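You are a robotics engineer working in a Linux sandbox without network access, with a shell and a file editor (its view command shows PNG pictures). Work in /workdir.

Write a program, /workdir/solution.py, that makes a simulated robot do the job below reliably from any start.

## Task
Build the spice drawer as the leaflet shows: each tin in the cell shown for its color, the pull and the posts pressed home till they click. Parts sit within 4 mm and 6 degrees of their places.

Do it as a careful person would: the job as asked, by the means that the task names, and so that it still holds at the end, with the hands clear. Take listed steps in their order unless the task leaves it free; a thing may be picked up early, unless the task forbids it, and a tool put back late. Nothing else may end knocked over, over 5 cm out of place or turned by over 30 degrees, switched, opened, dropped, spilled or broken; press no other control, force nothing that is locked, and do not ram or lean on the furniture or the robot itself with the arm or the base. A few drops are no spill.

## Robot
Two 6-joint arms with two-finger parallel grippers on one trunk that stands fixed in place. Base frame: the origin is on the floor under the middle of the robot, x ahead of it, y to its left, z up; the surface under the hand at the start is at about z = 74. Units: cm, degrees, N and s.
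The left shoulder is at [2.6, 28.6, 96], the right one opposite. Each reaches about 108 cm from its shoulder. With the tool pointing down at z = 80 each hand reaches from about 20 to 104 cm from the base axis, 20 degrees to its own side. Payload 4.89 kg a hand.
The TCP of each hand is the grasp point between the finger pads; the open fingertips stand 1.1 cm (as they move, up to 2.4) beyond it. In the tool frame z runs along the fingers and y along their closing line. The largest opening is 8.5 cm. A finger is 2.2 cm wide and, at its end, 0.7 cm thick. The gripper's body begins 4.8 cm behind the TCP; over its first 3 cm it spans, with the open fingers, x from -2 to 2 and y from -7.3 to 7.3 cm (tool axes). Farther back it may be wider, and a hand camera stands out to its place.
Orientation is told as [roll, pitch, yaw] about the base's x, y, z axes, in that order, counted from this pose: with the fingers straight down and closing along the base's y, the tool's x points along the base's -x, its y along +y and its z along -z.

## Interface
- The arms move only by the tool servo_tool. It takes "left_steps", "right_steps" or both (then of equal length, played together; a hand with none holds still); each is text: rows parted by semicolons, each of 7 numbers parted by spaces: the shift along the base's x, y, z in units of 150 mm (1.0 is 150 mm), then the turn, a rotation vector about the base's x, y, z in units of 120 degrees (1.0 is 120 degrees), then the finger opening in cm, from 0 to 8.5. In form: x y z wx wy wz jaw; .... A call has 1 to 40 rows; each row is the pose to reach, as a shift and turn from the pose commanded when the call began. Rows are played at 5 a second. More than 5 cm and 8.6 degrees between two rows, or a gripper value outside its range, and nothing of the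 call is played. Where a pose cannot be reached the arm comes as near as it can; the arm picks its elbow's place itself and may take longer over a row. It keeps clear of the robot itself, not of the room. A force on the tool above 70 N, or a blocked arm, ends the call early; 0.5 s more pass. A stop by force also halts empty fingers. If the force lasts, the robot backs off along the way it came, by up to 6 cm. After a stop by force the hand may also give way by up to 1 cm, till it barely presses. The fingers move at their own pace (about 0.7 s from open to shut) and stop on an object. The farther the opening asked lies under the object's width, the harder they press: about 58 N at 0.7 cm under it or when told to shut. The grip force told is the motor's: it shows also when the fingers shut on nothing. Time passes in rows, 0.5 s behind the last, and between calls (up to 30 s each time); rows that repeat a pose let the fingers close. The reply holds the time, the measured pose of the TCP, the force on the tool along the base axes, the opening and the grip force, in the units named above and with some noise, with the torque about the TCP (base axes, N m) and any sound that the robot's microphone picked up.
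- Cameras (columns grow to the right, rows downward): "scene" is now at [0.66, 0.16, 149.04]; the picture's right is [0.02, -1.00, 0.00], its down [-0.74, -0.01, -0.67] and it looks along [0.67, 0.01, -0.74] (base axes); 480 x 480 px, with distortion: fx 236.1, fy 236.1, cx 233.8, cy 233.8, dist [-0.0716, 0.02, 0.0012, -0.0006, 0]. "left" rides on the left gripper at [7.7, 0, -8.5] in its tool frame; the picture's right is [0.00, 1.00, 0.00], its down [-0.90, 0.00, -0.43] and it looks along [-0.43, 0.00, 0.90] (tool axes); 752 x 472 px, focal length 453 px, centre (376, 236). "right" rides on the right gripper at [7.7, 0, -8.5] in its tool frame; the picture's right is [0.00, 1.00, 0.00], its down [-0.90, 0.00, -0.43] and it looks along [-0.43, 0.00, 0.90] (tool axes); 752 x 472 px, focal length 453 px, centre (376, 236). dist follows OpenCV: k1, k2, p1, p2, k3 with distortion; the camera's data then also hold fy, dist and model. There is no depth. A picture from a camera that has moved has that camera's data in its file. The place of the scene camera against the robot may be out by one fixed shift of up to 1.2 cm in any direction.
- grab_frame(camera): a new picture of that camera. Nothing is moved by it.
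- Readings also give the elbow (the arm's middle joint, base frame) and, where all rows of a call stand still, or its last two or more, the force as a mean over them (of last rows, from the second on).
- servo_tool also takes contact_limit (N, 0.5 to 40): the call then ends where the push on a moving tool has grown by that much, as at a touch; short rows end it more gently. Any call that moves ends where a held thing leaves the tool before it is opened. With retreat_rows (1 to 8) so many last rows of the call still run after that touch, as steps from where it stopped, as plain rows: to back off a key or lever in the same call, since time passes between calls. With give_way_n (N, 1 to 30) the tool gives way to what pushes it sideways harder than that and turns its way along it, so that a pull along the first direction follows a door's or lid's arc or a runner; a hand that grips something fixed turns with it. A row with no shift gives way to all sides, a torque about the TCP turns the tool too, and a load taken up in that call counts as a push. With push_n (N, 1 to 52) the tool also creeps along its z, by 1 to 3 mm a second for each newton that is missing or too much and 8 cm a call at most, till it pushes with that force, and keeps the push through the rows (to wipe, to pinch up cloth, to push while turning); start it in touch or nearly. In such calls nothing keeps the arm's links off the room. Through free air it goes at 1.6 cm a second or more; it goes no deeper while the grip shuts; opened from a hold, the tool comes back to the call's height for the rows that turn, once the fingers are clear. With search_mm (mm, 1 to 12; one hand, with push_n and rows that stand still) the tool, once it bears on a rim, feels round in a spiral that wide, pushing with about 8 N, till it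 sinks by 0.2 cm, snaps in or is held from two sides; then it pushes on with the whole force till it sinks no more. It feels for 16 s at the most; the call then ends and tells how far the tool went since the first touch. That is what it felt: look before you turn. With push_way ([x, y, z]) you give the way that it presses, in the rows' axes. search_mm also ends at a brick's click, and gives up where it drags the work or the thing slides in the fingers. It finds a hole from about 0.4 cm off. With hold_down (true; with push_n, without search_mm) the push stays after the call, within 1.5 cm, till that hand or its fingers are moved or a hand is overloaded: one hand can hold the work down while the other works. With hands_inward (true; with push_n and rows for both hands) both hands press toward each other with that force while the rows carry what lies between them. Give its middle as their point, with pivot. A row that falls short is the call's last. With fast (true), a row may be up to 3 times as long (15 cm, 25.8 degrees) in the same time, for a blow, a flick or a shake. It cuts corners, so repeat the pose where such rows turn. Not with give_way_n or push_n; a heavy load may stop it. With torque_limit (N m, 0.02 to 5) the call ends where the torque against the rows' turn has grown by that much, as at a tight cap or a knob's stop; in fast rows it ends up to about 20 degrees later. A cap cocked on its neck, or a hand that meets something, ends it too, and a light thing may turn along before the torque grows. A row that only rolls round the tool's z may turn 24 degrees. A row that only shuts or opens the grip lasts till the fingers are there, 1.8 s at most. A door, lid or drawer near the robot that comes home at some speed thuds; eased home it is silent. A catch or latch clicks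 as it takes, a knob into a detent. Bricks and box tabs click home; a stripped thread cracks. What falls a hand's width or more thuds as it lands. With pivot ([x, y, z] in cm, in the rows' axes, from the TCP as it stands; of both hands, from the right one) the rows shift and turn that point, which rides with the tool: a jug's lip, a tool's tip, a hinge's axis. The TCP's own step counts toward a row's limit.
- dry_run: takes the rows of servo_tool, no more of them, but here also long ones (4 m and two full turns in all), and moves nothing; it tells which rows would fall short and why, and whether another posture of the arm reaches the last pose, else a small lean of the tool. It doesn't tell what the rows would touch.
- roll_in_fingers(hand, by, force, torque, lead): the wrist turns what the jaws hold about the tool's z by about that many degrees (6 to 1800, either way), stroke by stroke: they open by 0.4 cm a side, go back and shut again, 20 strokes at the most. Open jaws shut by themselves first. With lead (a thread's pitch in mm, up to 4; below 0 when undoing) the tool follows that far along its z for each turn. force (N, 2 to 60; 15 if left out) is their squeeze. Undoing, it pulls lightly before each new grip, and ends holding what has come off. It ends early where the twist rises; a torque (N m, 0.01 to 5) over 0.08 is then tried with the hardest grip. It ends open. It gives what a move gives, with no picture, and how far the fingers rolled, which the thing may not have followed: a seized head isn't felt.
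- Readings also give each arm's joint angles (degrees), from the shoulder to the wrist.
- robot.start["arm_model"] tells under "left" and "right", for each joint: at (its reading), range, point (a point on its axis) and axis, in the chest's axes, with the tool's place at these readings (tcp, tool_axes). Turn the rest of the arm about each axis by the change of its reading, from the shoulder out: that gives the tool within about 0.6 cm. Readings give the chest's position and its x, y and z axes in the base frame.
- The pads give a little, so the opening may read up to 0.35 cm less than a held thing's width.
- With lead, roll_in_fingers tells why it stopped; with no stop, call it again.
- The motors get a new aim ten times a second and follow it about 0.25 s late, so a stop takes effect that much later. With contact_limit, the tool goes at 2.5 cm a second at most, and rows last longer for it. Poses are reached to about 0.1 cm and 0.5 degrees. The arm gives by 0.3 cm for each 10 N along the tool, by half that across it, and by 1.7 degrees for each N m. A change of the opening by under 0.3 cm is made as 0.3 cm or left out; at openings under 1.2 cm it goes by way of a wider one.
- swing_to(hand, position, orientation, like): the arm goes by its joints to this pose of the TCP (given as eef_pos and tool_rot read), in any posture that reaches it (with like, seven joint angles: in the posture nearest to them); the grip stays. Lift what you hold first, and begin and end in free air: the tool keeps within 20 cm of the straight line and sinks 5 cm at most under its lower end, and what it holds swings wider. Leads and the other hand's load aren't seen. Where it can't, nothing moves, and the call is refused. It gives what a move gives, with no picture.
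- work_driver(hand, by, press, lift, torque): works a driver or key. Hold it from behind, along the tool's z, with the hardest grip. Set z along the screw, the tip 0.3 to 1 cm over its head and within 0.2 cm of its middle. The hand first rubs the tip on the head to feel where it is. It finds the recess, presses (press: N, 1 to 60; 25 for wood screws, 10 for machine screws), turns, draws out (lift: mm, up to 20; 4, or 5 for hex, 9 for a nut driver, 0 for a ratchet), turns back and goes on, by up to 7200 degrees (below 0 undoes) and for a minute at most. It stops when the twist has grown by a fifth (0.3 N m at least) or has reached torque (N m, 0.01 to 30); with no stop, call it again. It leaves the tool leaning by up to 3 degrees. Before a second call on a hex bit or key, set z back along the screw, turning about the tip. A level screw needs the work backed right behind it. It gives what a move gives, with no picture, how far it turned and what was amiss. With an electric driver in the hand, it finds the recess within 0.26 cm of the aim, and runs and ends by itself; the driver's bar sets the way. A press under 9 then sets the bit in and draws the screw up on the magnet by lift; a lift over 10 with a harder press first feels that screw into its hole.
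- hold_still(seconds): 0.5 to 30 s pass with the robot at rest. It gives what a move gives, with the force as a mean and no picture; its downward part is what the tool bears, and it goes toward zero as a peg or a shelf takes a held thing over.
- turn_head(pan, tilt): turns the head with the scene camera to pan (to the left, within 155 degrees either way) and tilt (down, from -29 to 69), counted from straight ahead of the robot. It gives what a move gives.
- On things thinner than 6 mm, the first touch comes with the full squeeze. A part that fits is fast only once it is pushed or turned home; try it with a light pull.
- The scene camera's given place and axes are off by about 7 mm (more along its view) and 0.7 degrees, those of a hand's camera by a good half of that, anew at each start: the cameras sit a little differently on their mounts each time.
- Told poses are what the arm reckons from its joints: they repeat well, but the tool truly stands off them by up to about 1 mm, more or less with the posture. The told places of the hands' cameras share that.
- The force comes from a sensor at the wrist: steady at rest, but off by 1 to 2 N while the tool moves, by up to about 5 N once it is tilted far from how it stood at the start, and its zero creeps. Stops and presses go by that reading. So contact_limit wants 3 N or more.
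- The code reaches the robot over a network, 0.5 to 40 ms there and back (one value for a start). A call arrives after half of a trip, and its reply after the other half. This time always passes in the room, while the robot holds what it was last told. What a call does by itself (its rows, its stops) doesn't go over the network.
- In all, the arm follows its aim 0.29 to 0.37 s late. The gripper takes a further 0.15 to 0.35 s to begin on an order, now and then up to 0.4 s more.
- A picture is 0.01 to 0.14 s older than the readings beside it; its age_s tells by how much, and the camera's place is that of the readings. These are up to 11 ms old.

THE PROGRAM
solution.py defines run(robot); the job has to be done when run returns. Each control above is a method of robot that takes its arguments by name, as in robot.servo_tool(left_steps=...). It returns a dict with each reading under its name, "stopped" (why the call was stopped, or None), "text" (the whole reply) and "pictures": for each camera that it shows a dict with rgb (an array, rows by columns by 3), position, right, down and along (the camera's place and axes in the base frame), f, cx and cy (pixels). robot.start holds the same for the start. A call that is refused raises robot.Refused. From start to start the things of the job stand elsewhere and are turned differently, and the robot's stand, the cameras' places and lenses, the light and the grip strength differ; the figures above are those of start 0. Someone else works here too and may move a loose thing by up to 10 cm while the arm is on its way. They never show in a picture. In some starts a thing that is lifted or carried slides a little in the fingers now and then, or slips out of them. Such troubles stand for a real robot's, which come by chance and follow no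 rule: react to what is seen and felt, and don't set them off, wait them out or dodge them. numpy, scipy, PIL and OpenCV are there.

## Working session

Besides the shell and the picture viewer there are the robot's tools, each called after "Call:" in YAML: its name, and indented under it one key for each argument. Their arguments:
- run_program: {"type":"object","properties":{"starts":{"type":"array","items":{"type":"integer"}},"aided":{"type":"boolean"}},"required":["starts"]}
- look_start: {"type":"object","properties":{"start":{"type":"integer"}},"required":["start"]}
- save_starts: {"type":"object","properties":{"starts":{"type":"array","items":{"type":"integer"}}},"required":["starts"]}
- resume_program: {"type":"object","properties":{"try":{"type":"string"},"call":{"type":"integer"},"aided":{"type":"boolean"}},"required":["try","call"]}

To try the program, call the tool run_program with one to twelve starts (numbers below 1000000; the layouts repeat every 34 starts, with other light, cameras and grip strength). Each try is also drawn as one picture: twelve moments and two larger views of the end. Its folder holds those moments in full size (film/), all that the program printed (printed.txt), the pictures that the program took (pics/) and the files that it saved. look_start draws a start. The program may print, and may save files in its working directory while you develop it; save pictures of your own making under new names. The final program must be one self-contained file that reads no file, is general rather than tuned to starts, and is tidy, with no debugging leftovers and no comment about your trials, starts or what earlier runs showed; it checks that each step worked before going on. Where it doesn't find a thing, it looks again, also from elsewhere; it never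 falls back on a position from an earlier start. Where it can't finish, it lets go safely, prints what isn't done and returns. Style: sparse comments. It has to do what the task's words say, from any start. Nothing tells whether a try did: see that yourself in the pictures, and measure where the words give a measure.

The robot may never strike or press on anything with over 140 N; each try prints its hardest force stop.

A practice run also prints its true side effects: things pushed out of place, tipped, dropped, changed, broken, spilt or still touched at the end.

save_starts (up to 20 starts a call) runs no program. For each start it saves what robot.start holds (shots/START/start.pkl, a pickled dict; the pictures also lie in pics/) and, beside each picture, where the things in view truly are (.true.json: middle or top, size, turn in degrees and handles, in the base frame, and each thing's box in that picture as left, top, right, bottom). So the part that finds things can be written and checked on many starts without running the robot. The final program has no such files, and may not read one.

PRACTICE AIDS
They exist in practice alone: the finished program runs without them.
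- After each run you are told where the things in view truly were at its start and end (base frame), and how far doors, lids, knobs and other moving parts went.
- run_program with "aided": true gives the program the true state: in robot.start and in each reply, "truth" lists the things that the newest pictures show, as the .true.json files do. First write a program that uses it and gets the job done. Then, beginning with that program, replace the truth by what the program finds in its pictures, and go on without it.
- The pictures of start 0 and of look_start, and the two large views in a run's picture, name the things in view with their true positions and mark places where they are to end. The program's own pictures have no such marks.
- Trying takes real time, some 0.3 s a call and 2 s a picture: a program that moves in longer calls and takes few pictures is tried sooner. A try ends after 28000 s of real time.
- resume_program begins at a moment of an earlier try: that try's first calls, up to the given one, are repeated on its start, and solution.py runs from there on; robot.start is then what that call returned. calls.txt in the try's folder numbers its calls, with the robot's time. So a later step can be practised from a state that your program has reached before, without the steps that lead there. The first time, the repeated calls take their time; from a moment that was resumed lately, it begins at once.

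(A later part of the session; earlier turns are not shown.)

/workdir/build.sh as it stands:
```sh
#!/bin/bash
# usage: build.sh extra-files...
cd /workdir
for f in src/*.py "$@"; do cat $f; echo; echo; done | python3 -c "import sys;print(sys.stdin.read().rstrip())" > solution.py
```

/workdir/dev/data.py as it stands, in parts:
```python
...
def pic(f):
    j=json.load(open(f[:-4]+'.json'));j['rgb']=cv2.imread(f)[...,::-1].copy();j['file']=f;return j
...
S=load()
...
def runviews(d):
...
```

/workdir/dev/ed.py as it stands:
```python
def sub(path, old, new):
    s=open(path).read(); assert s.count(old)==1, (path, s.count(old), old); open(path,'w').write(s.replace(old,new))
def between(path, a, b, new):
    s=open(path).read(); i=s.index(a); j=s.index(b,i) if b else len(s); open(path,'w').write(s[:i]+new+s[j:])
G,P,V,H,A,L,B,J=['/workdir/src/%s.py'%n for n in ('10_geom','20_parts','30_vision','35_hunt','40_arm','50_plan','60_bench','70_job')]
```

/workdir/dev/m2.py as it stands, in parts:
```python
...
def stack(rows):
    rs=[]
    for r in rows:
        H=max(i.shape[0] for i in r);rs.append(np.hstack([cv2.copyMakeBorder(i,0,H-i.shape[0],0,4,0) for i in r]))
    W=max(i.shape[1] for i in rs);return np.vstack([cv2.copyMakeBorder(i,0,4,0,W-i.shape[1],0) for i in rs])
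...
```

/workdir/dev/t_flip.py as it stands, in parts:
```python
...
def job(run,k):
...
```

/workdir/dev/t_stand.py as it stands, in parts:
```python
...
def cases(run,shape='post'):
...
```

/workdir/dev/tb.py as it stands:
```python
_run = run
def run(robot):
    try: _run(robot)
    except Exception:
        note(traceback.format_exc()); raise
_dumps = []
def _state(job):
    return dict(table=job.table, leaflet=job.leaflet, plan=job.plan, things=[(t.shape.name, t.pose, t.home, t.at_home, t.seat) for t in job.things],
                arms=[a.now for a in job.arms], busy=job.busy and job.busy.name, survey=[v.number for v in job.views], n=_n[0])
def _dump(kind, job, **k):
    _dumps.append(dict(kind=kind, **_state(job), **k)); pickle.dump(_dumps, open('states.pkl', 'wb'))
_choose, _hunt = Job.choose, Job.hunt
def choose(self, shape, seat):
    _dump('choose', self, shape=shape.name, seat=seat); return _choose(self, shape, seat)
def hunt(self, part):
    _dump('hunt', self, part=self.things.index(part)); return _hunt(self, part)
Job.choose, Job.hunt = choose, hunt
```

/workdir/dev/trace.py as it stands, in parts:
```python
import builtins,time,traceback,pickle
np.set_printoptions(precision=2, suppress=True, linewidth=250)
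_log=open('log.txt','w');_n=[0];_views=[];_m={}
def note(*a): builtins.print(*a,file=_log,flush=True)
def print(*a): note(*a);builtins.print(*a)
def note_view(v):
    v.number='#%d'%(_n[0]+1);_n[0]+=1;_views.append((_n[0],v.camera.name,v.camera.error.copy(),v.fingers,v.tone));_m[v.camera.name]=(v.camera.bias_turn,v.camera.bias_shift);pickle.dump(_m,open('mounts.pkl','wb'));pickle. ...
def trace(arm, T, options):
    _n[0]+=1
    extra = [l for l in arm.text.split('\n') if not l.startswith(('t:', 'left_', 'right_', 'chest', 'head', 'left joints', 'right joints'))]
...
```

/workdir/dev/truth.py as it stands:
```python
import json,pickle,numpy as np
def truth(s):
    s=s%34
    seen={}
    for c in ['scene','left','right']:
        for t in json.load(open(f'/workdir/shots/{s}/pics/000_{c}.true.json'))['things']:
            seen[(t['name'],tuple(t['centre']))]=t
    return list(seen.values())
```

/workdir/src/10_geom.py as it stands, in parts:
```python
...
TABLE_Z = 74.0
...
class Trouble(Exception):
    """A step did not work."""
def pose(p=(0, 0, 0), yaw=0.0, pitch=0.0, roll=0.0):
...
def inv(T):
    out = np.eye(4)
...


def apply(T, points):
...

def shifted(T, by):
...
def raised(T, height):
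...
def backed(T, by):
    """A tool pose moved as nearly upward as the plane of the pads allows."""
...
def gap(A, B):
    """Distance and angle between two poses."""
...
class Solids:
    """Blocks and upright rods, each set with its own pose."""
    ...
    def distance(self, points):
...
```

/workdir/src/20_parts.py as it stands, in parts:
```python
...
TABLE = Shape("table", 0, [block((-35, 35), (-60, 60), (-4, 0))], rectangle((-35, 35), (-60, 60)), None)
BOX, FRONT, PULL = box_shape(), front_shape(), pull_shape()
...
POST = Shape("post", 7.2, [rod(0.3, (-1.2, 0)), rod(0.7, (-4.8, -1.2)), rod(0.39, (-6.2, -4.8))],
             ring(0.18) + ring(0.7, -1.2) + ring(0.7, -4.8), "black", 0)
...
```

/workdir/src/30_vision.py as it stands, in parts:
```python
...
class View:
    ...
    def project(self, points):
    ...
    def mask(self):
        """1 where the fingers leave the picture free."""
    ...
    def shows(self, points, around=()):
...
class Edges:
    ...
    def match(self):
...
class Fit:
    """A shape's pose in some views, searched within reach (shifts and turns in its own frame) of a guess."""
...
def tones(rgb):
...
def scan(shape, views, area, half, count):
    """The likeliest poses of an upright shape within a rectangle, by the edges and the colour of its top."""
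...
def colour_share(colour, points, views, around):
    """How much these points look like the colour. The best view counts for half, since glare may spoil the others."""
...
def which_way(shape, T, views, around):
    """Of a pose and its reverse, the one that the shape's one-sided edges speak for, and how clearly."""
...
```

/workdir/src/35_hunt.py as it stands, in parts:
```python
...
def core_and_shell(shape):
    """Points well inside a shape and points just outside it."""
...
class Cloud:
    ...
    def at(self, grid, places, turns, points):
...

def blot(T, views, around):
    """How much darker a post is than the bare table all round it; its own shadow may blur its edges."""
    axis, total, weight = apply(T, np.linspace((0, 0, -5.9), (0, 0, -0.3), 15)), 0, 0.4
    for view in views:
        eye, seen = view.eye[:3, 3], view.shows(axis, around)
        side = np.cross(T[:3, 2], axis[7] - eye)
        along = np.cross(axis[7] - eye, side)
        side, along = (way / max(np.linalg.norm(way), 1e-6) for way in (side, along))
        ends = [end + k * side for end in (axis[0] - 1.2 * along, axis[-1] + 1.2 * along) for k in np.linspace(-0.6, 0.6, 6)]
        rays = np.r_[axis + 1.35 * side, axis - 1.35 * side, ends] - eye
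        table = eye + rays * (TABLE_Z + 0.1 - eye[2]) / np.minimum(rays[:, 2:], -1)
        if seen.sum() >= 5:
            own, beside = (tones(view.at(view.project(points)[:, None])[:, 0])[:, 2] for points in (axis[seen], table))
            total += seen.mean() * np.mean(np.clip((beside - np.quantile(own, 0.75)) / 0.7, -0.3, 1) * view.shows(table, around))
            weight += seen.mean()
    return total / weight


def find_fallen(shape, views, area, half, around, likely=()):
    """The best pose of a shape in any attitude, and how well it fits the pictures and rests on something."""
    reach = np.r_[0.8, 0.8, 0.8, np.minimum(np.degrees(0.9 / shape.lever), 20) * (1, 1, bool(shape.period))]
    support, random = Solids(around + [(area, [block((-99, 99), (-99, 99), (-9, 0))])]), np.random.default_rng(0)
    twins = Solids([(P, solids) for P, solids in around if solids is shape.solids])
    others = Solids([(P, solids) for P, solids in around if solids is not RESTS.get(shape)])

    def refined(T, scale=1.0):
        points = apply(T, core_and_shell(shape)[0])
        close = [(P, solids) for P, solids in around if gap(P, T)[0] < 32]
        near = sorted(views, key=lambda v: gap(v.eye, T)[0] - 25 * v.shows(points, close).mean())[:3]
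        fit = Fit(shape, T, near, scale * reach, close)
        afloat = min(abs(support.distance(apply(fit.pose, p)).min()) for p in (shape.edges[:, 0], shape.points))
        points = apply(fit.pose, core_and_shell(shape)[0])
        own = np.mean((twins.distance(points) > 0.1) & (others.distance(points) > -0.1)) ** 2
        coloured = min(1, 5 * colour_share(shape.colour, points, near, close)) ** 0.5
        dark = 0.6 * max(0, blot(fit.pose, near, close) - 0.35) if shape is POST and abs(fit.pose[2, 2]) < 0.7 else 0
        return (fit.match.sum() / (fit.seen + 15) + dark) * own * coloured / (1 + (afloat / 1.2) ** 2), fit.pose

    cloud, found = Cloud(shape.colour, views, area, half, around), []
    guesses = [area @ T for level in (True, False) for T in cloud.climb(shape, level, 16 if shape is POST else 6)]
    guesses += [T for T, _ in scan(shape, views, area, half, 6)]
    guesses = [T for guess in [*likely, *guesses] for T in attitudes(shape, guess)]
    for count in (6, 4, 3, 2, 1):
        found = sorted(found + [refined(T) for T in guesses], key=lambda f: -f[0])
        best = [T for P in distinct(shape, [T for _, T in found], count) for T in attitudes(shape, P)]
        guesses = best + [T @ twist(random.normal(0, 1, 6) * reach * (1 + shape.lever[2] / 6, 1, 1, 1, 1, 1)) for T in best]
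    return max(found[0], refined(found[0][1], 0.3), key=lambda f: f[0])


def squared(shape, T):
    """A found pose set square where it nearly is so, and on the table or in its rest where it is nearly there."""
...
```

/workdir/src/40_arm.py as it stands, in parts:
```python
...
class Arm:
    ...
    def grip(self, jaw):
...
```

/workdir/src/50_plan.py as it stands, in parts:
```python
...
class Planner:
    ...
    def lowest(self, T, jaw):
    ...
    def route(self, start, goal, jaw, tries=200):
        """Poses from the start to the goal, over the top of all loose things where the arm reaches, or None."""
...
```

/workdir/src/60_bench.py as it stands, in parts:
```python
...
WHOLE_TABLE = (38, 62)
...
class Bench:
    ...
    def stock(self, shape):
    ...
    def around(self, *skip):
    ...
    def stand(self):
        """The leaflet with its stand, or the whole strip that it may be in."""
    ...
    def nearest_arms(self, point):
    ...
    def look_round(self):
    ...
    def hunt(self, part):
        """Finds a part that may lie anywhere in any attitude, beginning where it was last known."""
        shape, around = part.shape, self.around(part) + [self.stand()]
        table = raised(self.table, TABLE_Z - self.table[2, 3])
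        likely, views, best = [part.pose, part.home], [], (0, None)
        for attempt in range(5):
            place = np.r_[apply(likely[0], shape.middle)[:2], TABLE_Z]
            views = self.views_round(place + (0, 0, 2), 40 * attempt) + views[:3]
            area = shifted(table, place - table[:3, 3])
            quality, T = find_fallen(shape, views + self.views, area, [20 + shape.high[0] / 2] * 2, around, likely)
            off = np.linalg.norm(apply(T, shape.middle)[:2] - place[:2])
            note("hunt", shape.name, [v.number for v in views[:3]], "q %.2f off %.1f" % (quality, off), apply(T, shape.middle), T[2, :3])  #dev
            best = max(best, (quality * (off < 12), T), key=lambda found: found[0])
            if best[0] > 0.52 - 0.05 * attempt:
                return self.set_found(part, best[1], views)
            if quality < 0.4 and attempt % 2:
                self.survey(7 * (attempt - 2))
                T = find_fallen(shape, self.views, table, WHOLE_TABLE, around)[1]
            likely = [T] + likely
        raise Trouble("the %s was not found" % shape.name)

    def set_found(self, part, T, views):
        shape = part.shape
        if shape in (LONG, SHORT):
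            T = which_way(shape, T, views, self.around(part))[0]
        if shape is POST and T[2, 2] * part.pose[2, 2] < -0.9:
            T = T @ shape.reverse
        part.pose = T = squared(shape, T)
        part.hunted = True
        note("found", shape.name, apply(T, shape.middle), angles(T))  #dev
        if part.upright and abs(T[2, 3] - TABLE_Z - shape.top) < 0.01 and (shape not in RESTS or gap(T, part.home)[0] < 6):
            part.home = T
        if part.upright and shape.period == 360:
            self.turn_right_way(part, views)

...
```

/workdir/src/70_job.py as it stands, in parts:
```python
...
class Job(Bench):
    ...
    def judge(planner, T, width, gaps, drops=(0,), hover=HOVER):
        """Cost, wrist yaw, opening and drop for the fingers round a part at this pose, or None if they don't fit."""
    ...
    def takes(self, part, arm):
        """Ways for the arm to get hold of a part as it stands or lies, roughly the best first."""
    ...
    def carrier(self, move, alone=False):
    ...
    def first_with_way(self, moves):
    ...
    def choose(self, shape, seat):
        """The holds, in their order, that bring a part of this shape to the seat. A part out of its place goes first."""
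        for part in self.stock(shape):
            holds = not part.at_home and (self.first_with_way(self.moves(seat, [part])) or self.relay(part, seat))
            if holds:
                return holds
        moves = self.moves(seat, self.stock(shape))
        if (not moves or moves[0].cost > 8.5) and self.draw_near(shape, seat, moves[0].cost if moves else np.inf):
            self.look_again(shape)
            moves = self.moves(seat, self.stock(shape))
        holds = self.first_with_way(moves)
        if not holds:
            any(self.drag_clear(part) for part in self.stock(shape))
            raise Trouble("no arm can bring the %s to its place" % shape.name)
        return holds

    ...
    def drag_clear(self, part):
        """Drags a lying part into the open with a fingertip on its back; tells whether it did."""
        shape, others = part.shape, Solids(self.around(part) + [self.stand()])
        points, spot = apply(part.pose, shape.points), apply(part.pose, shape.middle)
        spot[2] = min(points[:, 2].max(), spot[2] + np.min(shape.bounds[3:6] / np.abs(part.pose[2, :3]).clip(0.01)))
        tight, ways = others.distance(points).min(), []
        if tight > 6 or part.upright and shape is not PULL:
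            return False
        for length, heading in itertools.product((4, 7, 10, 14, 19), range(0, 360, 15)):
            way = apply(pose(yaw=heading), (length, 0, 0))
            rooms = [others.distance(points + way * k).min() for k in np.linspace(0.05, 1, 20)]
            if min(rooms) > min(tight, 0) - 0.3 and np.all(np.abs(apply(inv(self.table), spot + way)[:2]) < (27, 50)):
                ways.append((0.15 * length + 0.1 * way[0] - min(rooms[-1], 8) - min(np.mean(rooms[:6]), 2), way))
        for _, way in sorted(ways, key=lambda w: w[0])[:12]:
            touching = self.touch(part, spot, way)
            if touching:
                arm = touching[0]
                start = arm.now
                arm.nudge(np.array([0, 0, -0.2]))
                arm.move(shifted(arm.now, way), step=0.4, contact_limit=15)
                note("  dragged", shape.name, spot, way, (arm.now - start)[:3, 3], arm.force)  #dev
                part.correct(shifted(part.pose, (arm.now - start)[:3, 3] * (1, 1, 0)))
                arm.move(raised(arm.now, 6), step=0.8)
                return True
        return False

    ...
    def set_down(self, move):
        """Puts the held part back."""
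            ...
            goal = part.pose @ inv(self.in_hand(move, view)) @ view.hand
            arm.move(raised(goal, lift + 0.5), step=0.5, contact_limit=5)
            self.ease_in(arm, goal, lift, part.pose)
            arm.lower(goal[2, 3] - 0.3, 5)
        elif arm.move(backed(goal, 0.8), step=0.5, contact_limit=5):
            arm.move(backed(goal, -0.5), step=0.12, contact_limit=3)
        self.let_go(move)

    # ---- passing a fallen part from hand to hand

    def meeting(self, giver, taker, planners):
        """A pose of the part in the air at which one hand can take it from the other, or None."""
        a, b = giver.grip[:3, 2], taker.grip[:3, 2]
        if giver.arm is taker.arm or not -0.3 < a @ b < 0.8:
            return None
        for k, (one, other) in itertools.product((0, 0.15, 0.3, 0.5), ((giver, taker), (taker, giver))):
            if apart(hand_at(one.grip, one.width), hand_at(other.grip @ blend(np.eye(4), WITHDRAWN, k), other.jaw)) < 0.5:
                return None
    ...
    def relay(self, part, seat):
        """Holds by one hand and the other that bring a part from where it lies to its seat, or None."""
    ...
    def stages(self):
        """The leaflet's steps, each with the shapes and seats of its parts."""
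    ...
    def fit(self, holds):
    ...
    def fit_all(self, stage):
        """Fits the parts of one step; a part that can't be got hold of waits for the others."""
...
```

```bash
cd /workdir/dev; python3 - <<'E'
from ed import *
sub(B,"if shape is POST and T[2, 2] * part.pose[2, 2] < -0.9:","if shape is POST and T[:3, 2] @ part.pose[:3, 2] < -0.85:")
sub(J,'''            if holds:
                return holds
        moves = self.moves(seat, self.stock(shape))
''','''            if holds:
                return holds
            if shape is POST and part.pose[2, 2] < -0.85 and self.lay_down(part):
                raise Trouble("the post stood on its head")
        moves = self.moves(seat, self.stock(shape))
''')
sub(J,'''    # ---- passing a fallen part from hand to hand
''','''    def lay_down(self, post):
        """Lays a standing post on its side on the bare table; tells whether it did."""
        spots = apply(self.table, [(x, y, 1) for x in range(-24, 13, 2) for y in range(-44, 45, 2)])
        rooms = Solids(self.around(post) + [self.stand()]).distance(spots + (0, 0, 1)).clip(0, 11)
        spots = spots[np.argsort(0.04 * np.linalg.norm(spots - post.pose[:3, 3], axis=1) - rooms)[:6]]
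        for spot, arm in ((spot, arm) for spot in spots for arm in self.nearest_arms(spot)):
            planner = self.planner(arm, [post], alone=True)
            for take, yaw, pitch in itertools.product(self.takes(post, arm), range(0, 360, 30), (90, -90)):
                T = pose(spot, yaw, pitch) @ pose(-POST.middle)
                if (T @ take.grip)[2, 2] < -0.55 and planner.lowest(T @ take.grip, take.width) > TABLE_Z + 0.1:
                    if self.judge(planner, T @ take.grip, take.width, (1.0,)):
                        self.take(take)
                        post.pose = T
                        self.set_down(take)
                        return True
        return False

    # ---- passing a fallen part from hand to hand
''')
E
cat > t_flip2.py <<'E'
from t_flip import *
j,s=job('034_start170',lambda x:x['kind']=='choose' and x['shape']=='post')
part=[t for t in j.stock(S.POST) if not t.at_home][0]
for hole in S.HOLES:
    part.pose=j.box.pose@S.pose((*hole,5.0))@S.POST.reverse
    for t in [t for t in j.things if t is not part and t.shape is S.POST and S.gap(t.pose,part.pose)[0]<8]: j.things.remove(t)
    t0=time.time();got=[];j.take=got.append;j.set_down=lambda m:None;before=part.pose
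    ok=j.lay_down(part);print(hole,ok,'%.0fs'%(time.time()-t0),part.pose[:3,3],got and (got[0].arm.name,got[0].grip[:3,3]),end=' ')
    if ok:
        m=got[0];r=j.carrier(m,True).route(S.backed(before@m.grip,2.9),S.backed(part.pose@m.grip,2.9),m.width);print('route',bool(r),end=' ')
        part.pose=S.squared(S.POST,S.raised(part.pose,-.3));seat=S.pose((*hole,4.8))
        h=j.first_with_way(j.moves(seat,[part])) or j.relay(part,seat);print(h and [(m.arm.name,m.width) for m in h],flush=True)
E
python3 t_flip2.py
cat > flip.py <<'E'
def build(self):
    self.look_round()
    st = self.stages()
    posts = sorted(self.stock(POST), key=lambda t: t.pose[1, 3])
    part = posts[0]
    for t in posts[1:]:
        t.seat = inv(self.box.pose) @ t.pose
    part.pose, part.hunted = part.pose @ POST.reverse, True
    k = int(abs(self.box.pose[0, 3]) * 1000) % 4
    self.fit_all(st[5][k:k + 1])
Job.build = build
E
cd ..; ./build.sh dev/trace.py dev/tb.py dev/flip.py; python3 -c "import solution"; rm -f log.txt
```

```text
(-11.0, -10.4) True 0s [ 70.834 -24.652  75.   ] ('right', array([ 1.854, -0.   , -4.019])) route True [('right', np.float64(1.4))]
(11.0, -10.4) True 1s [ 70.834 -24.652  75.   ] ('right', array([ 1.854, -0.   , -4.019])) route True [('right', np.float64(1.4))]
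(-11.0, 10.4) True 0s [90.068 29.83  75.   ] ('left', array([ 1.854, -0.   , -4.019])) route True [('left', np.float64(1.4)), ('right', 1.4)]
(11.0, 10.4) True 0s [ 72.834 -24.649  75.   ] ('right', array([ 1.854, -0.   , -4.019])) route True [('right', np.float64(1.4))]
```

Call:
run_program:
  starts: [170,175]

```text
start 170: the program ran to its end; ended at 230 s after 98 calls; force stops 0; side effects: none; picture: runs/036_start170/film.png
truly, at the start (base frame, cm): spice drawer box middle [69.7, 3.2, 77.1], turned -85.0 degrees; long divider middle [90.4, 10.7, 77.3], turned -105.0 degrees; long divider middle [93.9, 9.8, 77.3], turned -105.0 degrees; short divider middle [72.2, 42.8, 77.3], turned -10.0 degrees; short divider middle [71.6, 39.1, 77.3], turned -10.0 degrees; short divider middle [71.0, 35.3, 77.3], turned -10.0 degrees; slotted drawer front middle [69.1, 24.8, 80.6], turned -95.0 degrees; paprika tin middle [71.0, -28.6, 77.9], turned 178.0 degrees; basil tin middle [93.1, -10.8, 77.9], turned 94.0 degrees; curry tin middle [60.6, -23.6, 77.9], turned 10.0 degrees; salt tin middle [72.9, -19.9, 77.9], turned 60.0 degrees; gallery rail middle [79.6, -39.4, 76.1], turned -18.0 degrees; gallery rail middle [78.3, -43.4, 76.1], turned -18.0 degrees; edge pull middle [91.7, 31.4, 74.9], turned 173.0 degrees; rail post middle [84.2, -18.5, 78.1], turned -93.0 degrees; rail post middle [83.9, -22.7, 78.1], turned -93.0 degrees
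truly, at the end (base frame, cm): spice drawer box middle [69.7, 3.2, 77.1], turned -85.0 degrees; long divider middle [90.4, 10.7, 77.3], turned -105.0 degrees; long divider middle [93.9, 9.8, 77.3], turned -105.0 degrees; short divider middle [72.2, 42.8, 77.3], turned -10.0 degrees; short divider middle [71.6, 39.1, 77.3], turned -10.0 degrees; short divider middle [71.0, 35.3, 77.3], turned -10.0 degrees; slotted drawer front middle [69.1, 24.8, 80.6], turned -95.0 degrees; paprika tin middle [71.0, -28.6, 77.9], turned 178.0 degrees; basil tin middle [93.1, -10.8, 77.9], turned 94.0 degrees; curry tin middle [60.6, -23.6, 77.9], turned 10.0 degrees; salt tin middle [72.9, -19.9, 77.9], turned 60.0 degrees; gallery rail middle [79.6, -39.4, 76.1], turned -18.0 degrees; gallery rail middle [78.3, -43.4, 76.1], turned -18.0 degrees; edge pull middle [91.7, 31.4, 74.9], turned 173.0 degrees; slotted rest middle [71.6, 39.1, 75.2], turned -10.0 degrees
Stopped: the post rack was not found. Not fitted: front, blue tin, yellow tin, green tin, red tin, short divider, short divider, short divider, long divider, long divider, post, rail, rail, pull.

start 175: the program ran to its end; ended at 977 s after 291 calls; force stops 0; side effects: none; picture: runs/036_start175/film.png
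truly, at the start (base frame, cm): spice drawer box middle [69.0, 4.2, 77.1], turned -93.0 degrees; long divider middle [89.3, 2.7, 77.3], turned -94.0 degrees; long divider middle [92.8, 2.4, 77.3], turned -94.0 degrees; short divider middle [72.5, 43.1, 77.3], turned 5.0 degrees; short divider middle [72.8, 39.3, 77.3], turned 5.0 degrees; short divider middle [73.2, 35.5, 77.3], turned 5.0 degrees; slotted drawer front middle [70.6, 25.4, 80.6], turned -88.0 degrees; paprika tin middle [66.7, -20.9, 77.9], turned 85.0 degrees; basil tin middle [67.7, -29.6, 77.9], turned -87.0 degrees; curry tin middle [84.1, -18.0, 77.9], turned 3.0 degrees; salt tin middle [70.7, -49.1, 77.9], turned 150.0 degrees; gallery rail middle [74.4, -37.5, 76.1], turned 2.0 degrees; gallery rail middle [74.5, -41.7, 76.1], turned 2.0 degrees; edge pull middle [91.1, 23.8, 74.9], turned 148.0 degrees; rail post middle [76.2, -19.8, 78.1], turned -90.0 degrees; rail post middle [76.3, -24.0, 78.1], turned -90.0 degrees
truly, at the end (base frame, cm): spice drawer box middle [69.0, 4.2, 77.1], turned -93.0 degrees; long divider middle [89.3, 2.7, 77.3], turned -94.0 degrees; long divider middle [92.8, 2.4, 77.3], turned -94.0 degrees; short divider middle [72.5, 43.1, 77.3], turned 5.0 degrees; short divider middle [72.8, 39.3, 77.3], turned 5.0 degrees; short divider middle [73.2, 35.5, 77.3], turned 5.0 degrees; slotted drawer front middle [70.6, 25.4, 80.6], turned -88.0 degrees; paprika tin middle [66.7, -20.9, 77.9], turned 85.0 degrees; basil tin middle [67.7, -29.6, 77.9], turned -87.0 degrees; curry tin middle [84.1, -18.0, 77.9], turned 3.0 degrees; salt tin middle [70.7, -49.1, 77.9], turned 150.0 degrees; gallery rail middle [74.4, -37.5, 76.1], turned 2.0 degrees; gallery rail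 middle [74.5, -41.7, 76.1], turned 2.0 degrees; edge pull middle [91.1, 23.8, 74.9], turned 148.0 degrees; rail post middle [59.2, 15.3, 81.9], turned -87.0 degrees; rail post middle [75.2, -23.5, 78.1], turned -123.0 degrees
The spice drawer is built.
```

```bash
cd /workdir; for s in 170 175; do echo == $s; sed -n '/=====/,$p' runs/036_start$s/log.txt | grep -E "chose|TROUBLE|hunt|found|left|pressed|SLID|STUCK|Stopped|built|Error" | cut -c1-150 | head -30; done
```

```text
== 170
TROUBLE no arm can bring the post to its place
    raise Trouble("the %s was not found" % shape.name)
<run_path>.Trouble: the post rack was not found
Stopped: the post rack was not found. Not fitted: front, blue tin, yellow tin, green tin, red tin, short divider, short divider, short divider, long d
== 175
TROUBLE no arm can bring the post to its place
hunt post ['#63', '#65', '#67'] q 0.36 off 14.0 [ 75.8  -28.27  78.23] [-0.    0.01  1.  ]
hunt post ['#69', '#71', '#73'] q 0.34 off 8.4 [ 75.89 -19.91  78.28] [0. 0. 1.]
hunt post ['#93', '#95', '#97'] q 0.35 off 0.0 [ 75.79 -28.24  78.26] [0.01 0.   1.  ]
hunt post ['#99', '#101', '#103'] q 0.37 off 0.0 [ 75.81 -28.25  78.28] [0. 0. 1.]
hunt post ['#123', '#125', '#127'] q 0.37 off 15.5 [ 84.12 -41.33  74.94] [ 0.   -1.    0.05]
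found post [ 75.81 -28.25  78.28] [-136.23    0.    180.  ]
TROUBLE no arm can bring the post to its place
hunt post ['#153', '#155', '#157'] q 0.49 off 7.1 [ 75.35 -32.8   78.59] [0.12 0.42 0.9 ]
hunt post ['#159', '#161', '#163'] q 0.57 off 0.0 [ 75.35 -32.8   78.57] [-0.44 -0.02  0.9 ]
found post [ 75.35 -32.8   78.57] [ -50.24   25.9  -180.  ]
TROUBLE the post stood on its head
hunt post ['#196', '#198', '#200'] q 0.39 off 22.3 [116.14 -28.13  74.7 ] [ 0.28 -0.96 -0.07]
hunt post ['#202', '#204', '#206'] q 0.39 off 12.9 [121.95 -39.69  75.05] [0.97 0.05 0.25]
hunt post ['#226', '#228', '#230'] q 0.34 off 0.1 [ 75.54 -19.4   78.21] [ 0. -0.  1.]
hunt post ['#232', '#234', '#236'] q 0.36 off 0.0 [ 75.54 -19.4   78.25] [0. 0. 1.]
hunt post ['#256', '#259', '#261'] q 0.37 off 0.1 [ 75.53 -19.38  78.24] [-0.  0.  1.]
found post [ 75.53 -19.38  78.1 ] [-83.36   0.    -0.  ]
chose post right 0.1 w 1.4 grip [ 0.   0.  -0.9] [105.  -0.   0.] at [21.64 -0.    0.  ] 2.8 0
  left 0.14
The spice drawer is built.
```

```bash
cd /workdir; sed -n '/found post \[ 75.35/,/hunt post/p' runs/036_start175/log.txt | cut -c1-170 | head -24; cat > dev/c2.py <<'E'
from data import *
V=runviews('/workdir/runs/036_start175')
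ims=[cv2.resize((255*(pic(V[n].file)['rgb'][...,::-1]/255.)**.6).astype(np.uint8)[::-1,::-1],(564,354)) for n in (159,161,196,198)]
cv2.imwrite('/workdir/tmp/v.png',np.vstack([np.hstack(ims[:2]),np.hstack(ims[2:])]))
E
cd dev; python3 c2.py
```

```text
found post [ 75.35 -32.8   78.57] [ -50.24   25.9  -180.  ]
===== post
    ~164 t: 597.2 r [ 74.7  -31.45  92.33] [122.   18.   -1.1] e [0.03 0.32] F [ 0.3 -0.8 -0.4] M [0.13 0.02 0.02] w 8.5  
    ~165 t: 598.3 r [ 74.59 -31.82  92.23] [129.6  19.5   0. ] e [0.05 0.43] F [ 0.3  0.3 -1. ] M [-0.05  0.   -0.03] w 8.5  
    ~166 t: 600.2 r [ 74.53 -31.84  86.23] [129.6  18.8   0.2] e [0.03 0.42] F [ 0.5 -0.6 -0.3] M [0.11 0.05 0.02] w 2.8  
    ~167 t: 603.7 r [ 74.51 -31.85  80.2 ] [130.   19.1  -0.2] e [0.04 0.36] F [ 0.1 -0.5  0.1] M [0.09 0.   0.01] w 2.8 {'contact_limit': 5} 
    ~168 t: 605.8 r [ 74.51 -31.85  80.2 ] [130.   19.1  -0.3] e [0.  0.1] F [ 0.5 -0.2  0.2] M [0.07 0.02 0.  ] w 1.36  
    ~169 t: 607.8 r [ 74.52 -31.87  83.11] [130.   19.1  -0.2] e [0.03 0.1 ] F [ 0.2 -0.2 -1.3] M [ 0.02 -0.02 -0.01] w 1.36 {'contact_limit': 7} 
    ~170 t: 615.1 r [ 97.05 -39.49  81.5 ] [-48.3 -41.3  -0.4] e [0.04 0.29] F [ 0.5 -0.7 -1.7] M [ 0.   -0.06  0.01] w 1.36  
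    ~171 t: 616.4 r [ 97.61 -40.24  79.71] [-59.7 -45.   -0.7] e [0.05 0.11] F [ 1.7 -0.6 -0.7] M [ 0.06  0.13 -0.1 ] w 1.36  
    ~172 t: 618.1 r [ 97.62 -40.26  77.63] [-59.8 -45.   -0.6] e [0.03 0.12] F [ 1.6 -0.5 -1.2] M [ 0.01  0.09 -0.08] w 1.36 {'contact_limit': 5} 
    ~173 t: 621.0 r [ 97.62 -40.35  76.67] [-59.8 -44.9  -0.6] e [0.33 0.15] F [ 1.2 -0.5 -0.1] M [ 0.02  0.06 -0.05] w 1.36 {'contact_limit': 3} stopped in row 11 (right
    ~174 t: 622.9 r [ 97.62 -40.34  76.67] [-59.8 -44.9  -0.6] e [0.01 0.  ] F [ 0.9 -0.5 -0.6] M [ 0.04  0.05 -0.02] w 2.17  
    ~175 t: 624.8 r [ 97.62 -40.31  82.17] [-59.8 -44.9  -0.6] e [0.04 0.  ] F [ 0.7 -0.9 -1.3] M [ 0.03 -0.01 -0.01] w 2.17  
    ~176 t: 626.6 r [ 97.73 -40.33  87.17] [-59.8 -45.   -0.6] e [0.09 0.1 ] F [ 1.1 -0.8 -1.9] M [-0.03  0.02 -0.06] w 8.5  
TROUBLE the post stood on its head
    ~177 t: 630.2 r [ 74.25 -39.05 107.23] [ 0.1 20.  -0.1] e [0.08 0.2 ] F [ 0.9  0.6 -0.5] M [-0.04  0.14  0.05] w 8.5  
    ~179 t: 631.7 r [ 87.65 -39.05 105.35] [0.2 0.3 0.2] e [0.1  0.44] F [0.2 0.2 0.2] M [-0.01  0.03  0.01] w 8.5  
    ~181 t: 633.7 r [ 87.6  -17.16 104.8 ] [-0.3 -0.  12. ] e [0.06 0.26] F [-0.4  0.9  0. ] M [-0.13 -0.07  0.  ] w 8.5  
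    ~183 t: 635.6 r [ 68.98 -11.12 106.82] [ 0.   9.9 -0.1] e [0.09 0.15] F [ 0.9 -0.2 -0.3] M [0.06 0.13 0.  ] w 8.5  
    ~185 t: 638.6 r [ 39.95 -41.97 106.05] [-0.1 -0.1  0.1] e [0.08 0.17] F [ 0.1  0.  -0.5] M [0.01 0.02 0.01] w 8.5  
    ~186 t: 641.5 l [ 74.31  16.96 107.21] [ 0.2 20.   0.2] e [0.06 0.26] F [ 0.3 -0.6  0.9] M [ 0.1   0.05 -0.03] w 8.5  
    ~188 t: 643.3 l [ 87.65  23.05 104.86] [ -0.4   0.1 -12.2] e [0.07 0.42] F [-0.2  0.1  0.4] M [-0.02 -0.04  0.01] w 8.5  
    ~190 t: 645.3 l [ 87.74  44.95 105.38] [-0.1 -0.1  0. ] e [0.08 0.11] F [ 0.1 -0.4 -0.1] M [0.09 0.01 0.01] w 8.5  
```

View /workdir/tmp/v.png

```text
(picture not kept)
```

```bash
cd /workdir/dev; grep -c dragged ../runs/036_start175/log.txt; cat > t_s5.py <<'E'
from t_stand import *
c=list(cases('036_start175'))[-1];T=c['pose'];print(S.apply(T,S.POST.middle),T[:3,2])
for ns,l in c['att'][:2]:
    views=[c['V'][n] for n in ns];print(ns)
    for v in views:
        ax=S.apply(T,np.linspace((0,0,-5),(0,0,-1),5));print('  ',v.tone,v.at(v.project(ax)[:,None])[:,0].mean(0),v.at(v.project(ax+1.5*np.cross(T[:3,2],(0,0,1)))[:,None])[:,0].mean(0))
    best=max((S.blot(S.shifted(T,(dx,dy,-.3)),views,c['around']),dx,dy) for dx in np.arange(-1,1.1,.25) for dy in np.arange(-1,1.1,.25))
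    U=S.shifted(T,(*best[1:],-.3));f=S.Fit(S.POST,U,views,(.8,.8,.8,15,15,0),c['around'])
    print(best,'fit q %.2f'%f.quality,S.apply(f.pose,S.POST.middle),'blot %.2f'%S.blot(f.pose,views,c['around']),'col',S.colour_share('black',S.apply(U,S.core_and_shell(S.POST)[0]),views,c['around']))
E
python3 t_s5.py
```

```text
2
[ 98.016 -41.088  75.   ] [ 0.5   -0.866  0.   ]
[196, 198, 200]
   [-0.347  0.022  3.956] [0.953 0.887 1.407] [5.405 9.53  8.601]
   [-0.347  0.022  3.956] [2.07  2.123 2.876] [4.514 9.34  8.167]
   [-0.347  0.022  3.956] [1.246 1.208 1.977] [ 5.745 10.013  9.327]
(np.float64(0.789210691171534), np.float64(0.25), np.float64(-0.25)) fit q 0.13 [ 98.141 -41.188  72.518] blot 0.44 col 0.5926881714973574
[202, 204, 206]
   [-0.347  0.022  3.956] [0. 0. 0.] [0. 0. 0.]
   [-0.347  0.022  3.956] [0. 0. 0.] [0. 0. 0.]
   [-0.347  0.022  3.956] [0. 0. 0.] [0. 0. 0.]
(0.0, np.float64(1.0), np.float64(1.0)) fit q 0.00 [ 99.016 -40.088  74.7  ] blot 0.00 col 0.0
```

```bash
cd /workdir/dev; python3 - <<'E'
from ed import *
between(H,"def blot(","def find_fallen(",'''def blot(T, views, around):
    """How much darker a lying post is than the bare table beside it and beyond its ends."""
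    axis, total, weight = apply(T, np.linspace((0, 0, -5.9), (0, 0, -0.3), 15)), np.zeros(3), 0.4
    for view in views:
        eye, seen = view.eye[:3, 3], view.shows(axis, around)
        side = np.cross(T[:3, 2], axis[7] - eye)
        side /= np.linalg.norm(side)
        ends = [end + k * side for end in apply(T, [(0, 0, -7.1), (0, 0, 0.9)]) for k in np.linspace(-0.6, 0.6, 5)]
        rays = np.r_[axis + 1.3 * side, axis - 1.3 * side, ends] - eye
        table = eye + rays * (TABLE_Z + 0.1 - eye[2]) / rays[:, 2:]
        if seen.sum() >= 5:
            own, beside = (tones(view.at(view.project(points)[:, None])[:, 0])[:, 2] for points in (axis[seen], table))
            lighter = np.clip((beside - np.quantile(own, 0.75)) / 0.8, -0.3, 1) * view.shows(table, around)
            total += seen.mean() * np.array([part.mean() for part in np.split(lighter, (30, 35))])
            weight += seen.mean()
    return np.prod(np.maximum(total / weight, 0) ** (0.5, 0.25, 0.25))


def find_blot(views, area, half, around):
    """The darkest spot of a lying post's size on the table, for where its own shadow blurs its edges."""
    xs, ys = (np.arange(-h, h, 0.3) for h in half)
    grid, dark, weight = apply(area, np.stack(np.broadcast_arrays(xs[:, None], ys, 0.7), -1)), 0, 0.5
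    for view in views:
        pixels = view.project(grid)
        valid = view.at(pixels, view.mask()) > 0.99
        dent = cv2.morphologyEx(tones(view.at(pixels))[..., 2], cv2.MORPH_BLACKHAT, np.ones((9, 9), np.uint8))
        dark, weight = dark + np.minimum(dent, 0.8) * valid, weight + valid
    dark = cv2.GaussianBlur(dark / weight, (0, 0), 3)
    peaks = dark * (dark == cv2.dilate(dark, np.ones((7, 7), np.uint8)))
    spots = grid.reshape(-1, 3)[np.argsort(-peaks.ravel())[:150]]
    found, random = [(0, area)], np.random.default_rng(0)
    for spot in spots[Solids(around).distance(spots) > 0.4][:12]:
        close = [(P, solids) for P, solids in around if np.linalg.norm(P[:3, 3] - spot) < 32]
        near = sorted(views, key=lambda v: np.linalg.norm(v.eye[:3, 3] - spot) - 99 * v.shows(spot[None], close)[0])[:4]
        best, steps = (0, np.zeros(3)), [(0, 0, yaw) for yaw in range(0, 180, 15)]
        for spread in np.geomspace(0.8, 0.1, 8):
            for step in steps:
                T = pose(spot + (*step[:2], 0), step[2], 90) @ pose(-POST.middle)
                best = max(best, (blot(T, near, close), step, T), key=lambda b: b[0])
            if best[0] < 0.15:
                break
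            steps = best[1] + random.normal(0, spread, (12, 3)) * (1, 1, 15)
            found.append((best[0], which_way(POST, best[2], near, close)[0]))
    return max(found, key=lambda f: f[0])


''')
sub(H,'''        dark = 0.6 * max(0, blot(fit.pose, near, close) - 0.35) if shape is POST and abs(fit.pose[2, 2]) < 0.7 else 0
        return (fit.match.sum() / (fit.seen + 15) + dark) * own * coloured / (1 + (afloat / 1.2) ** 2), fit.pose
''','''        return fit.match.sum() / (fit.seen + 15) * own * coloured / (1 + (afloat / 1.2) ** 2), fit.pose
''')
E
cat > t_s6.py <<'E'
from t_stand import *
for run in sys.argv[1:]:
    for k,c in enumerate(cases(run)):
        if k>2: break
        place=np.r_[S.apply(c['pose'],S.POST.middle)[:2],74];views=[c['V'][n] for n in c['att'][0][0]];t0=time.time()
        q,T=S.find_blot(views+c['sv'],S.shifted(c['table'],place-c['table'][:3,3]),[20.35]*2,c['around']);t1=time.time()
        q2,T2=S.find_blot(c['sv'],c['table'],S.WHOLE_TABLE,c['around'])
        print(run,k,'%.0fs %.2f'%(t1-t0,q),S.apply(T,S.POST.middle)[:2].round(1),T[:2,2].round(2),'| whole %.0fs %.2f'%(time.time()-t1,q2),S.apply(T2,S.POST.middle)[:2].round(1),'| was',c['att'][0][1].split('] q')[1].strip()[:42],flush=True)
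E
export OMP_NUM_THREADS=1 OPENBLAS_NUM_THREADS=1; (python3 t_s6.py 034_start170 034_start172 034_start175 033_start171 033_start175 > ../tmp/a.txt 2>&1 &) ; python3 t_s6.py 034_start173 034_start178 034_start174 036_start175 033_start176 2>&1 | tail -20; sleep 25; cat ../tmp/a.txt
```

```text
034_start173 0 9s 0.85 [ 72.6 -32.5] [ 1.   -0.05] | whole 6s 0.81 [ 72.  -32.3] | was 0.27 off 2.0 [ 72.17 -31.57  74.85] [ 0.52
034_start173 1 7s 0.90 [ 72.4 -32.6] [ 0.99 -0.12] | whole 5s 0.80 [ 72.2 -32.2] | was 0.41 off 16.8 [ 81.92 -24.01  77.96] [0.01
034_start173 2 6s 0.90 [ 72.7 -32.3] [-1.    0.06] | whole 5s 0.80 [ 72.2 -32.2] | was 0.35 off 16.4 [ 77.   -40.08  74.62] [ 0.9
034_start178 0 6s 0.52 [ 79.3 -19.8] [-0.08  1.  ] | whole 5s 0.68 [122.7  28.1] | was 0.29 off 4.9 [ 77.99 -33.58  74.6 ] [ 0.  
034_start174 0 3s 0.43 [ 87.8 -34.3] [0.02 1.  ] | whole 3s 0.62 [123.1 -30.1] | was 0.60 off 4.5 [ 83.87 -32.28  79.5 ] [ 0.01
036_start175 0 6s 0.60 [ 87.5 -18.4] [-0.57 -0.82] | whole 6s 0.53 [95.4 14. ] | was 0.36 off 14.0 [ 75.8  -28.27  78.23] [-0. 
036_start175 1 4s 0.51 [ 87. -16.] [ 0.84 -0.54] | whole 4s 0.51 [63.8 43.7] | was 0.49 off 7.1 [ 75.35 -32.8   78.59] [0.12 
036_start175 2 3s 0.79 [ 98.2 -41.5] [ 0.57 -0.82] | whole 6s 0.53 [ 98.2 -41.2] | was 0.39 off 22.3 [116.14 -28.13  74.7 ] [ 0.2
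033_start176 0 4s 0.43 [ 85.2 -35.7] [-0.9   0.43] | whole 3s 0.62 [123.4  29.8] | was 0.41 off 0.1 [ 94.26 -28.06  78.07] [ 0.01
033_start176 1 5s 0.43 [72.5 20.6] [ 0.98 -0.18] | whole 3s 0.62 [123.4  29.8] | was 0.62 off 0.0 [53.98  4.34 77.12] [0. 0. 1.
033_start176 2 6s 0.70 [49.8 15.9] [ 0.62 -0.78] | whole 3s 0.62 [123.4  29.8] | was 0.47 off 38.9 [ 94.47 -23.63  78.31] [ 0.0
034_start170 0 3s 0.67 [ 83.7 -34.1] [0.81 0.59] | whole 6s 0.61 [ 83.9 -33.9] | was 0.36 off 5.7 [ 82.36 -34.75  75.66] [ 0.85
034_start170 1 5s 0.47 [40.  21.9] [0.95 0.31] | whole 4s 0.58 [123.2  24.2] | was 0.49 off 0.0 [58.36 12.7  81.89] [-0.02 -0
034_start170 2 5s 0.46 [38.8 21.8] [-0.3   0.95] | whole 5s 0.58 [122.8  22.8] | was 0.51 off 0.1 [58.45 12.61 81.9 ] [0.01 0. 
034_start172 0 2s 0.33 [ 82.3 -36.6] [-0.41 -0.91] | whole 5s 0.60 [128.   35.9] | was 0.27 off 6.5 [ 79.38 -36.56  76.38] [-0.01
034_start175 0 4s 0.89 [ 67.7 -29.3] [ 0.87 -0.5 ] | whole 4s 0.83 [ 68.  -29.6] | was 0.71 off 3.4 [ 67.83 -29.76  74.85] [ 0.15
034_start175 1 5s 0.91 [ 66.7 -28.5] [-0.98  0.18] | whole 3s 0.83 [ 67.6 -28.2] | was 0.67 off 3.0 [ 66.84 -28.35  74.87] [-0.  
034_start175 2 5s 0.91 [ 87.1 -23.6] [1. 0.] | whole 4s 0.88 [ 86.9 -23.6] | was 0.56 off 6.7 [ 86.84 -23.59  74.83] [0.   
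033_start171 0 2s 0.48 [ 75.3 -26.9] [-0.3  -0.96] | whole 4s 0.70 [122.2 -23.6] | was 0.57 off 0.1 [ 83.31 -31.04  78.22] [ 0. -
033_start171 1 4s 0.36 [61.4 21.2] [-0.88 -0.48] | whole 4s 0.70 [122.2 -23.6] | was 0.53 off 38.8 [ 81.94 -22.73  78.2 ] [ 0. 
033_start171 2 4s 0.45 [ 75.4 -26.5] [0.2  0.98] | whole 4s 0.69 [123.   30.2] | was 0.36 off 2.3 [ 89.88 -37.57  75.22] [ 1.  
033_start175 0 4s 0.33 [ 88.1 -16.5] [0.14 0.99] | whole 3s 0.54 [122.8  18.8] | was 0.53 off 0.1 [ 76.23 -32.46  78.33] [ 0.  
033_start175 1 4s 0.68 [55.4  7.1] [-0.12 -0.99] | whole 3s 0.54 [122.8  18.8] | was 0.72 off 3.4 [55.74  6.88 74.81] [ 0.04  1
033_start175 2 4s 0.80 [55.3  7. ] [-0.21 -0.98] | whole 4s 0.55 [55.6  6.4] | was 0.63 off 0.3 [55.58  6.66 74.69] [ 0.65 -0
```

```bash
cd /workdir/dev; python3 - <<'E'
from ed import *
sub(H,'''        return fit.match.sum() / (fit.seen + 15) * own * coloured / (1 + (afloat / 1.2) ** 2), fit.pose
''','''        dark = 0.6 * max(0, blot(fit.pose, near, close) - 0.3) if shape is POST and abs(fit.pose[2, 2]) < 0.7 else 0
        return (fit.match.sum() / (fit.seen + 15) + dark) * own * coloured / (1 + (afloat / 1.2) ** 2), fit.pose
''')
sub(H,'''    guesses += [T for T, _ in scan(shape, views, area, half, 6)]
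''','''    guesses += [T for T, _ in scan(shape, views, area, half, 6)]
    if shape is POST:
        darkness, T = find_blot(views, area, half, around)
        guesses, found = guesses + [T], [(min(0.5, darkness - 0.3), T)]
''')
sub(H,'''    return np.prod(np.maximum(total / weight, 0) ** (0.5, 0.25, 0.25))''','''    return np.prod(np.maximum(total / weight, 0) ** (0.5, 0.25, 0.25))''')
sub(H,'''            steps = best[1] + random.normal(0, spread, (12, 3)) * (1, 1, 15)
            found.append((best[0], which_way(POST, best[2], near, close)[0]))
''','''            steps = best[1] + random.normal(0, spread, (12, 3)) * (1, 1, 15)
        else:
            found.append((best[0], which_way(POST, best[2], near, close)[0]))
''')
sub(B,"T = find_fallen(shape, self.views, table, WHOLE_TABLE, around)[1]","T = find_fallen(shape, self.views, table, TABLE.high[:2] - 2, around)[1]")
sub(J,'''        if tight > 6 or part.upright and shape is not PULL:
''','''        if tight > 6 or abs(part.pose[2, 2]) > 0.85 and shape is POST or part.upright and shape is not PULL:
''')
E
cat > t_stand4.py <<'E'
from t_stand import *
for a in sys.argv[1:]:
    run,k=a.split(':');c=list(cases(run))[int(k)];likely=[c['pose'],c['home']];views=[]
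    for a,(ns,l) in enumerate(c['att'][:1]):
        t0=time.time();place=np.r_[S.apply(likely[0],S.POST.middle)[:2],74]
        views=[c['V'][n] for n in ns]+views[:3]
        q,T=S.find_fallen(S.POST,views+c['sv'],S.shifted(c['table'],place-c['table'][:3,3]),[20.35]*2,c['around'],likely)
        print(run,k,a,'%.0fs %.2f'%(time.time()-t0,q),S.apply(T,S.POST.middle),T[:3,2],flush=True);likely=[T]+likely
E
export OMP_NUM_THREADS=1 OPENBLAS_NUM_THREADS=1; (python3 t_stand4.py 034_start170:0 034_start172:0 034_start175:2 033_start175:1 > ../tmp/a.txt 2>&1 &) ; python3 t_stand4.py 034_start173:0 034_start178:0 034_start174:0 036_start175:2 033_start176:2 2>&1 | tail; cat ../tmp/a.txt
```

```text
034_start173 0 0 33s 0.50 [ 72.613 -32.456  74.7  ] [ 0.999 -0.054  0.   ]
034_start178 0 0 29s 0.45 [ 77.989 -33.577  74.603] [-0.963  0.268  0.038]
034_start174 0 0 29s 0.60 [ 83.865 -32.28   79.496] [-0.009 -0.007  1.   ]
036_start175 2 0 28s 0.49 [ 98.233 -41.455  74.7  ] [ 0.575 -0.818 -0.   ]
033_start176 2 0 27s 0.43 [50.542 13.805 75.24 ] [-0.128  0.952 -0.277]
034_start170 0 0 28s 0.37 [ 83.708 -34.125  74.7  ] [0.807 0.59  0.   ]
034_start172 0 0 28s 0.27 [ 79.382 -36.563  76.384] [ 0.966 -0.232 -0.112]
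034_start175 2 0 30s 0.90 [ 86.844 -23.588  74.831] [-0.999 -0.044  0.02 ]
033_start175 1 0 29s 0.96 [55.725  6.781 74.809] [ 0.137  0.99  -0.007]
```

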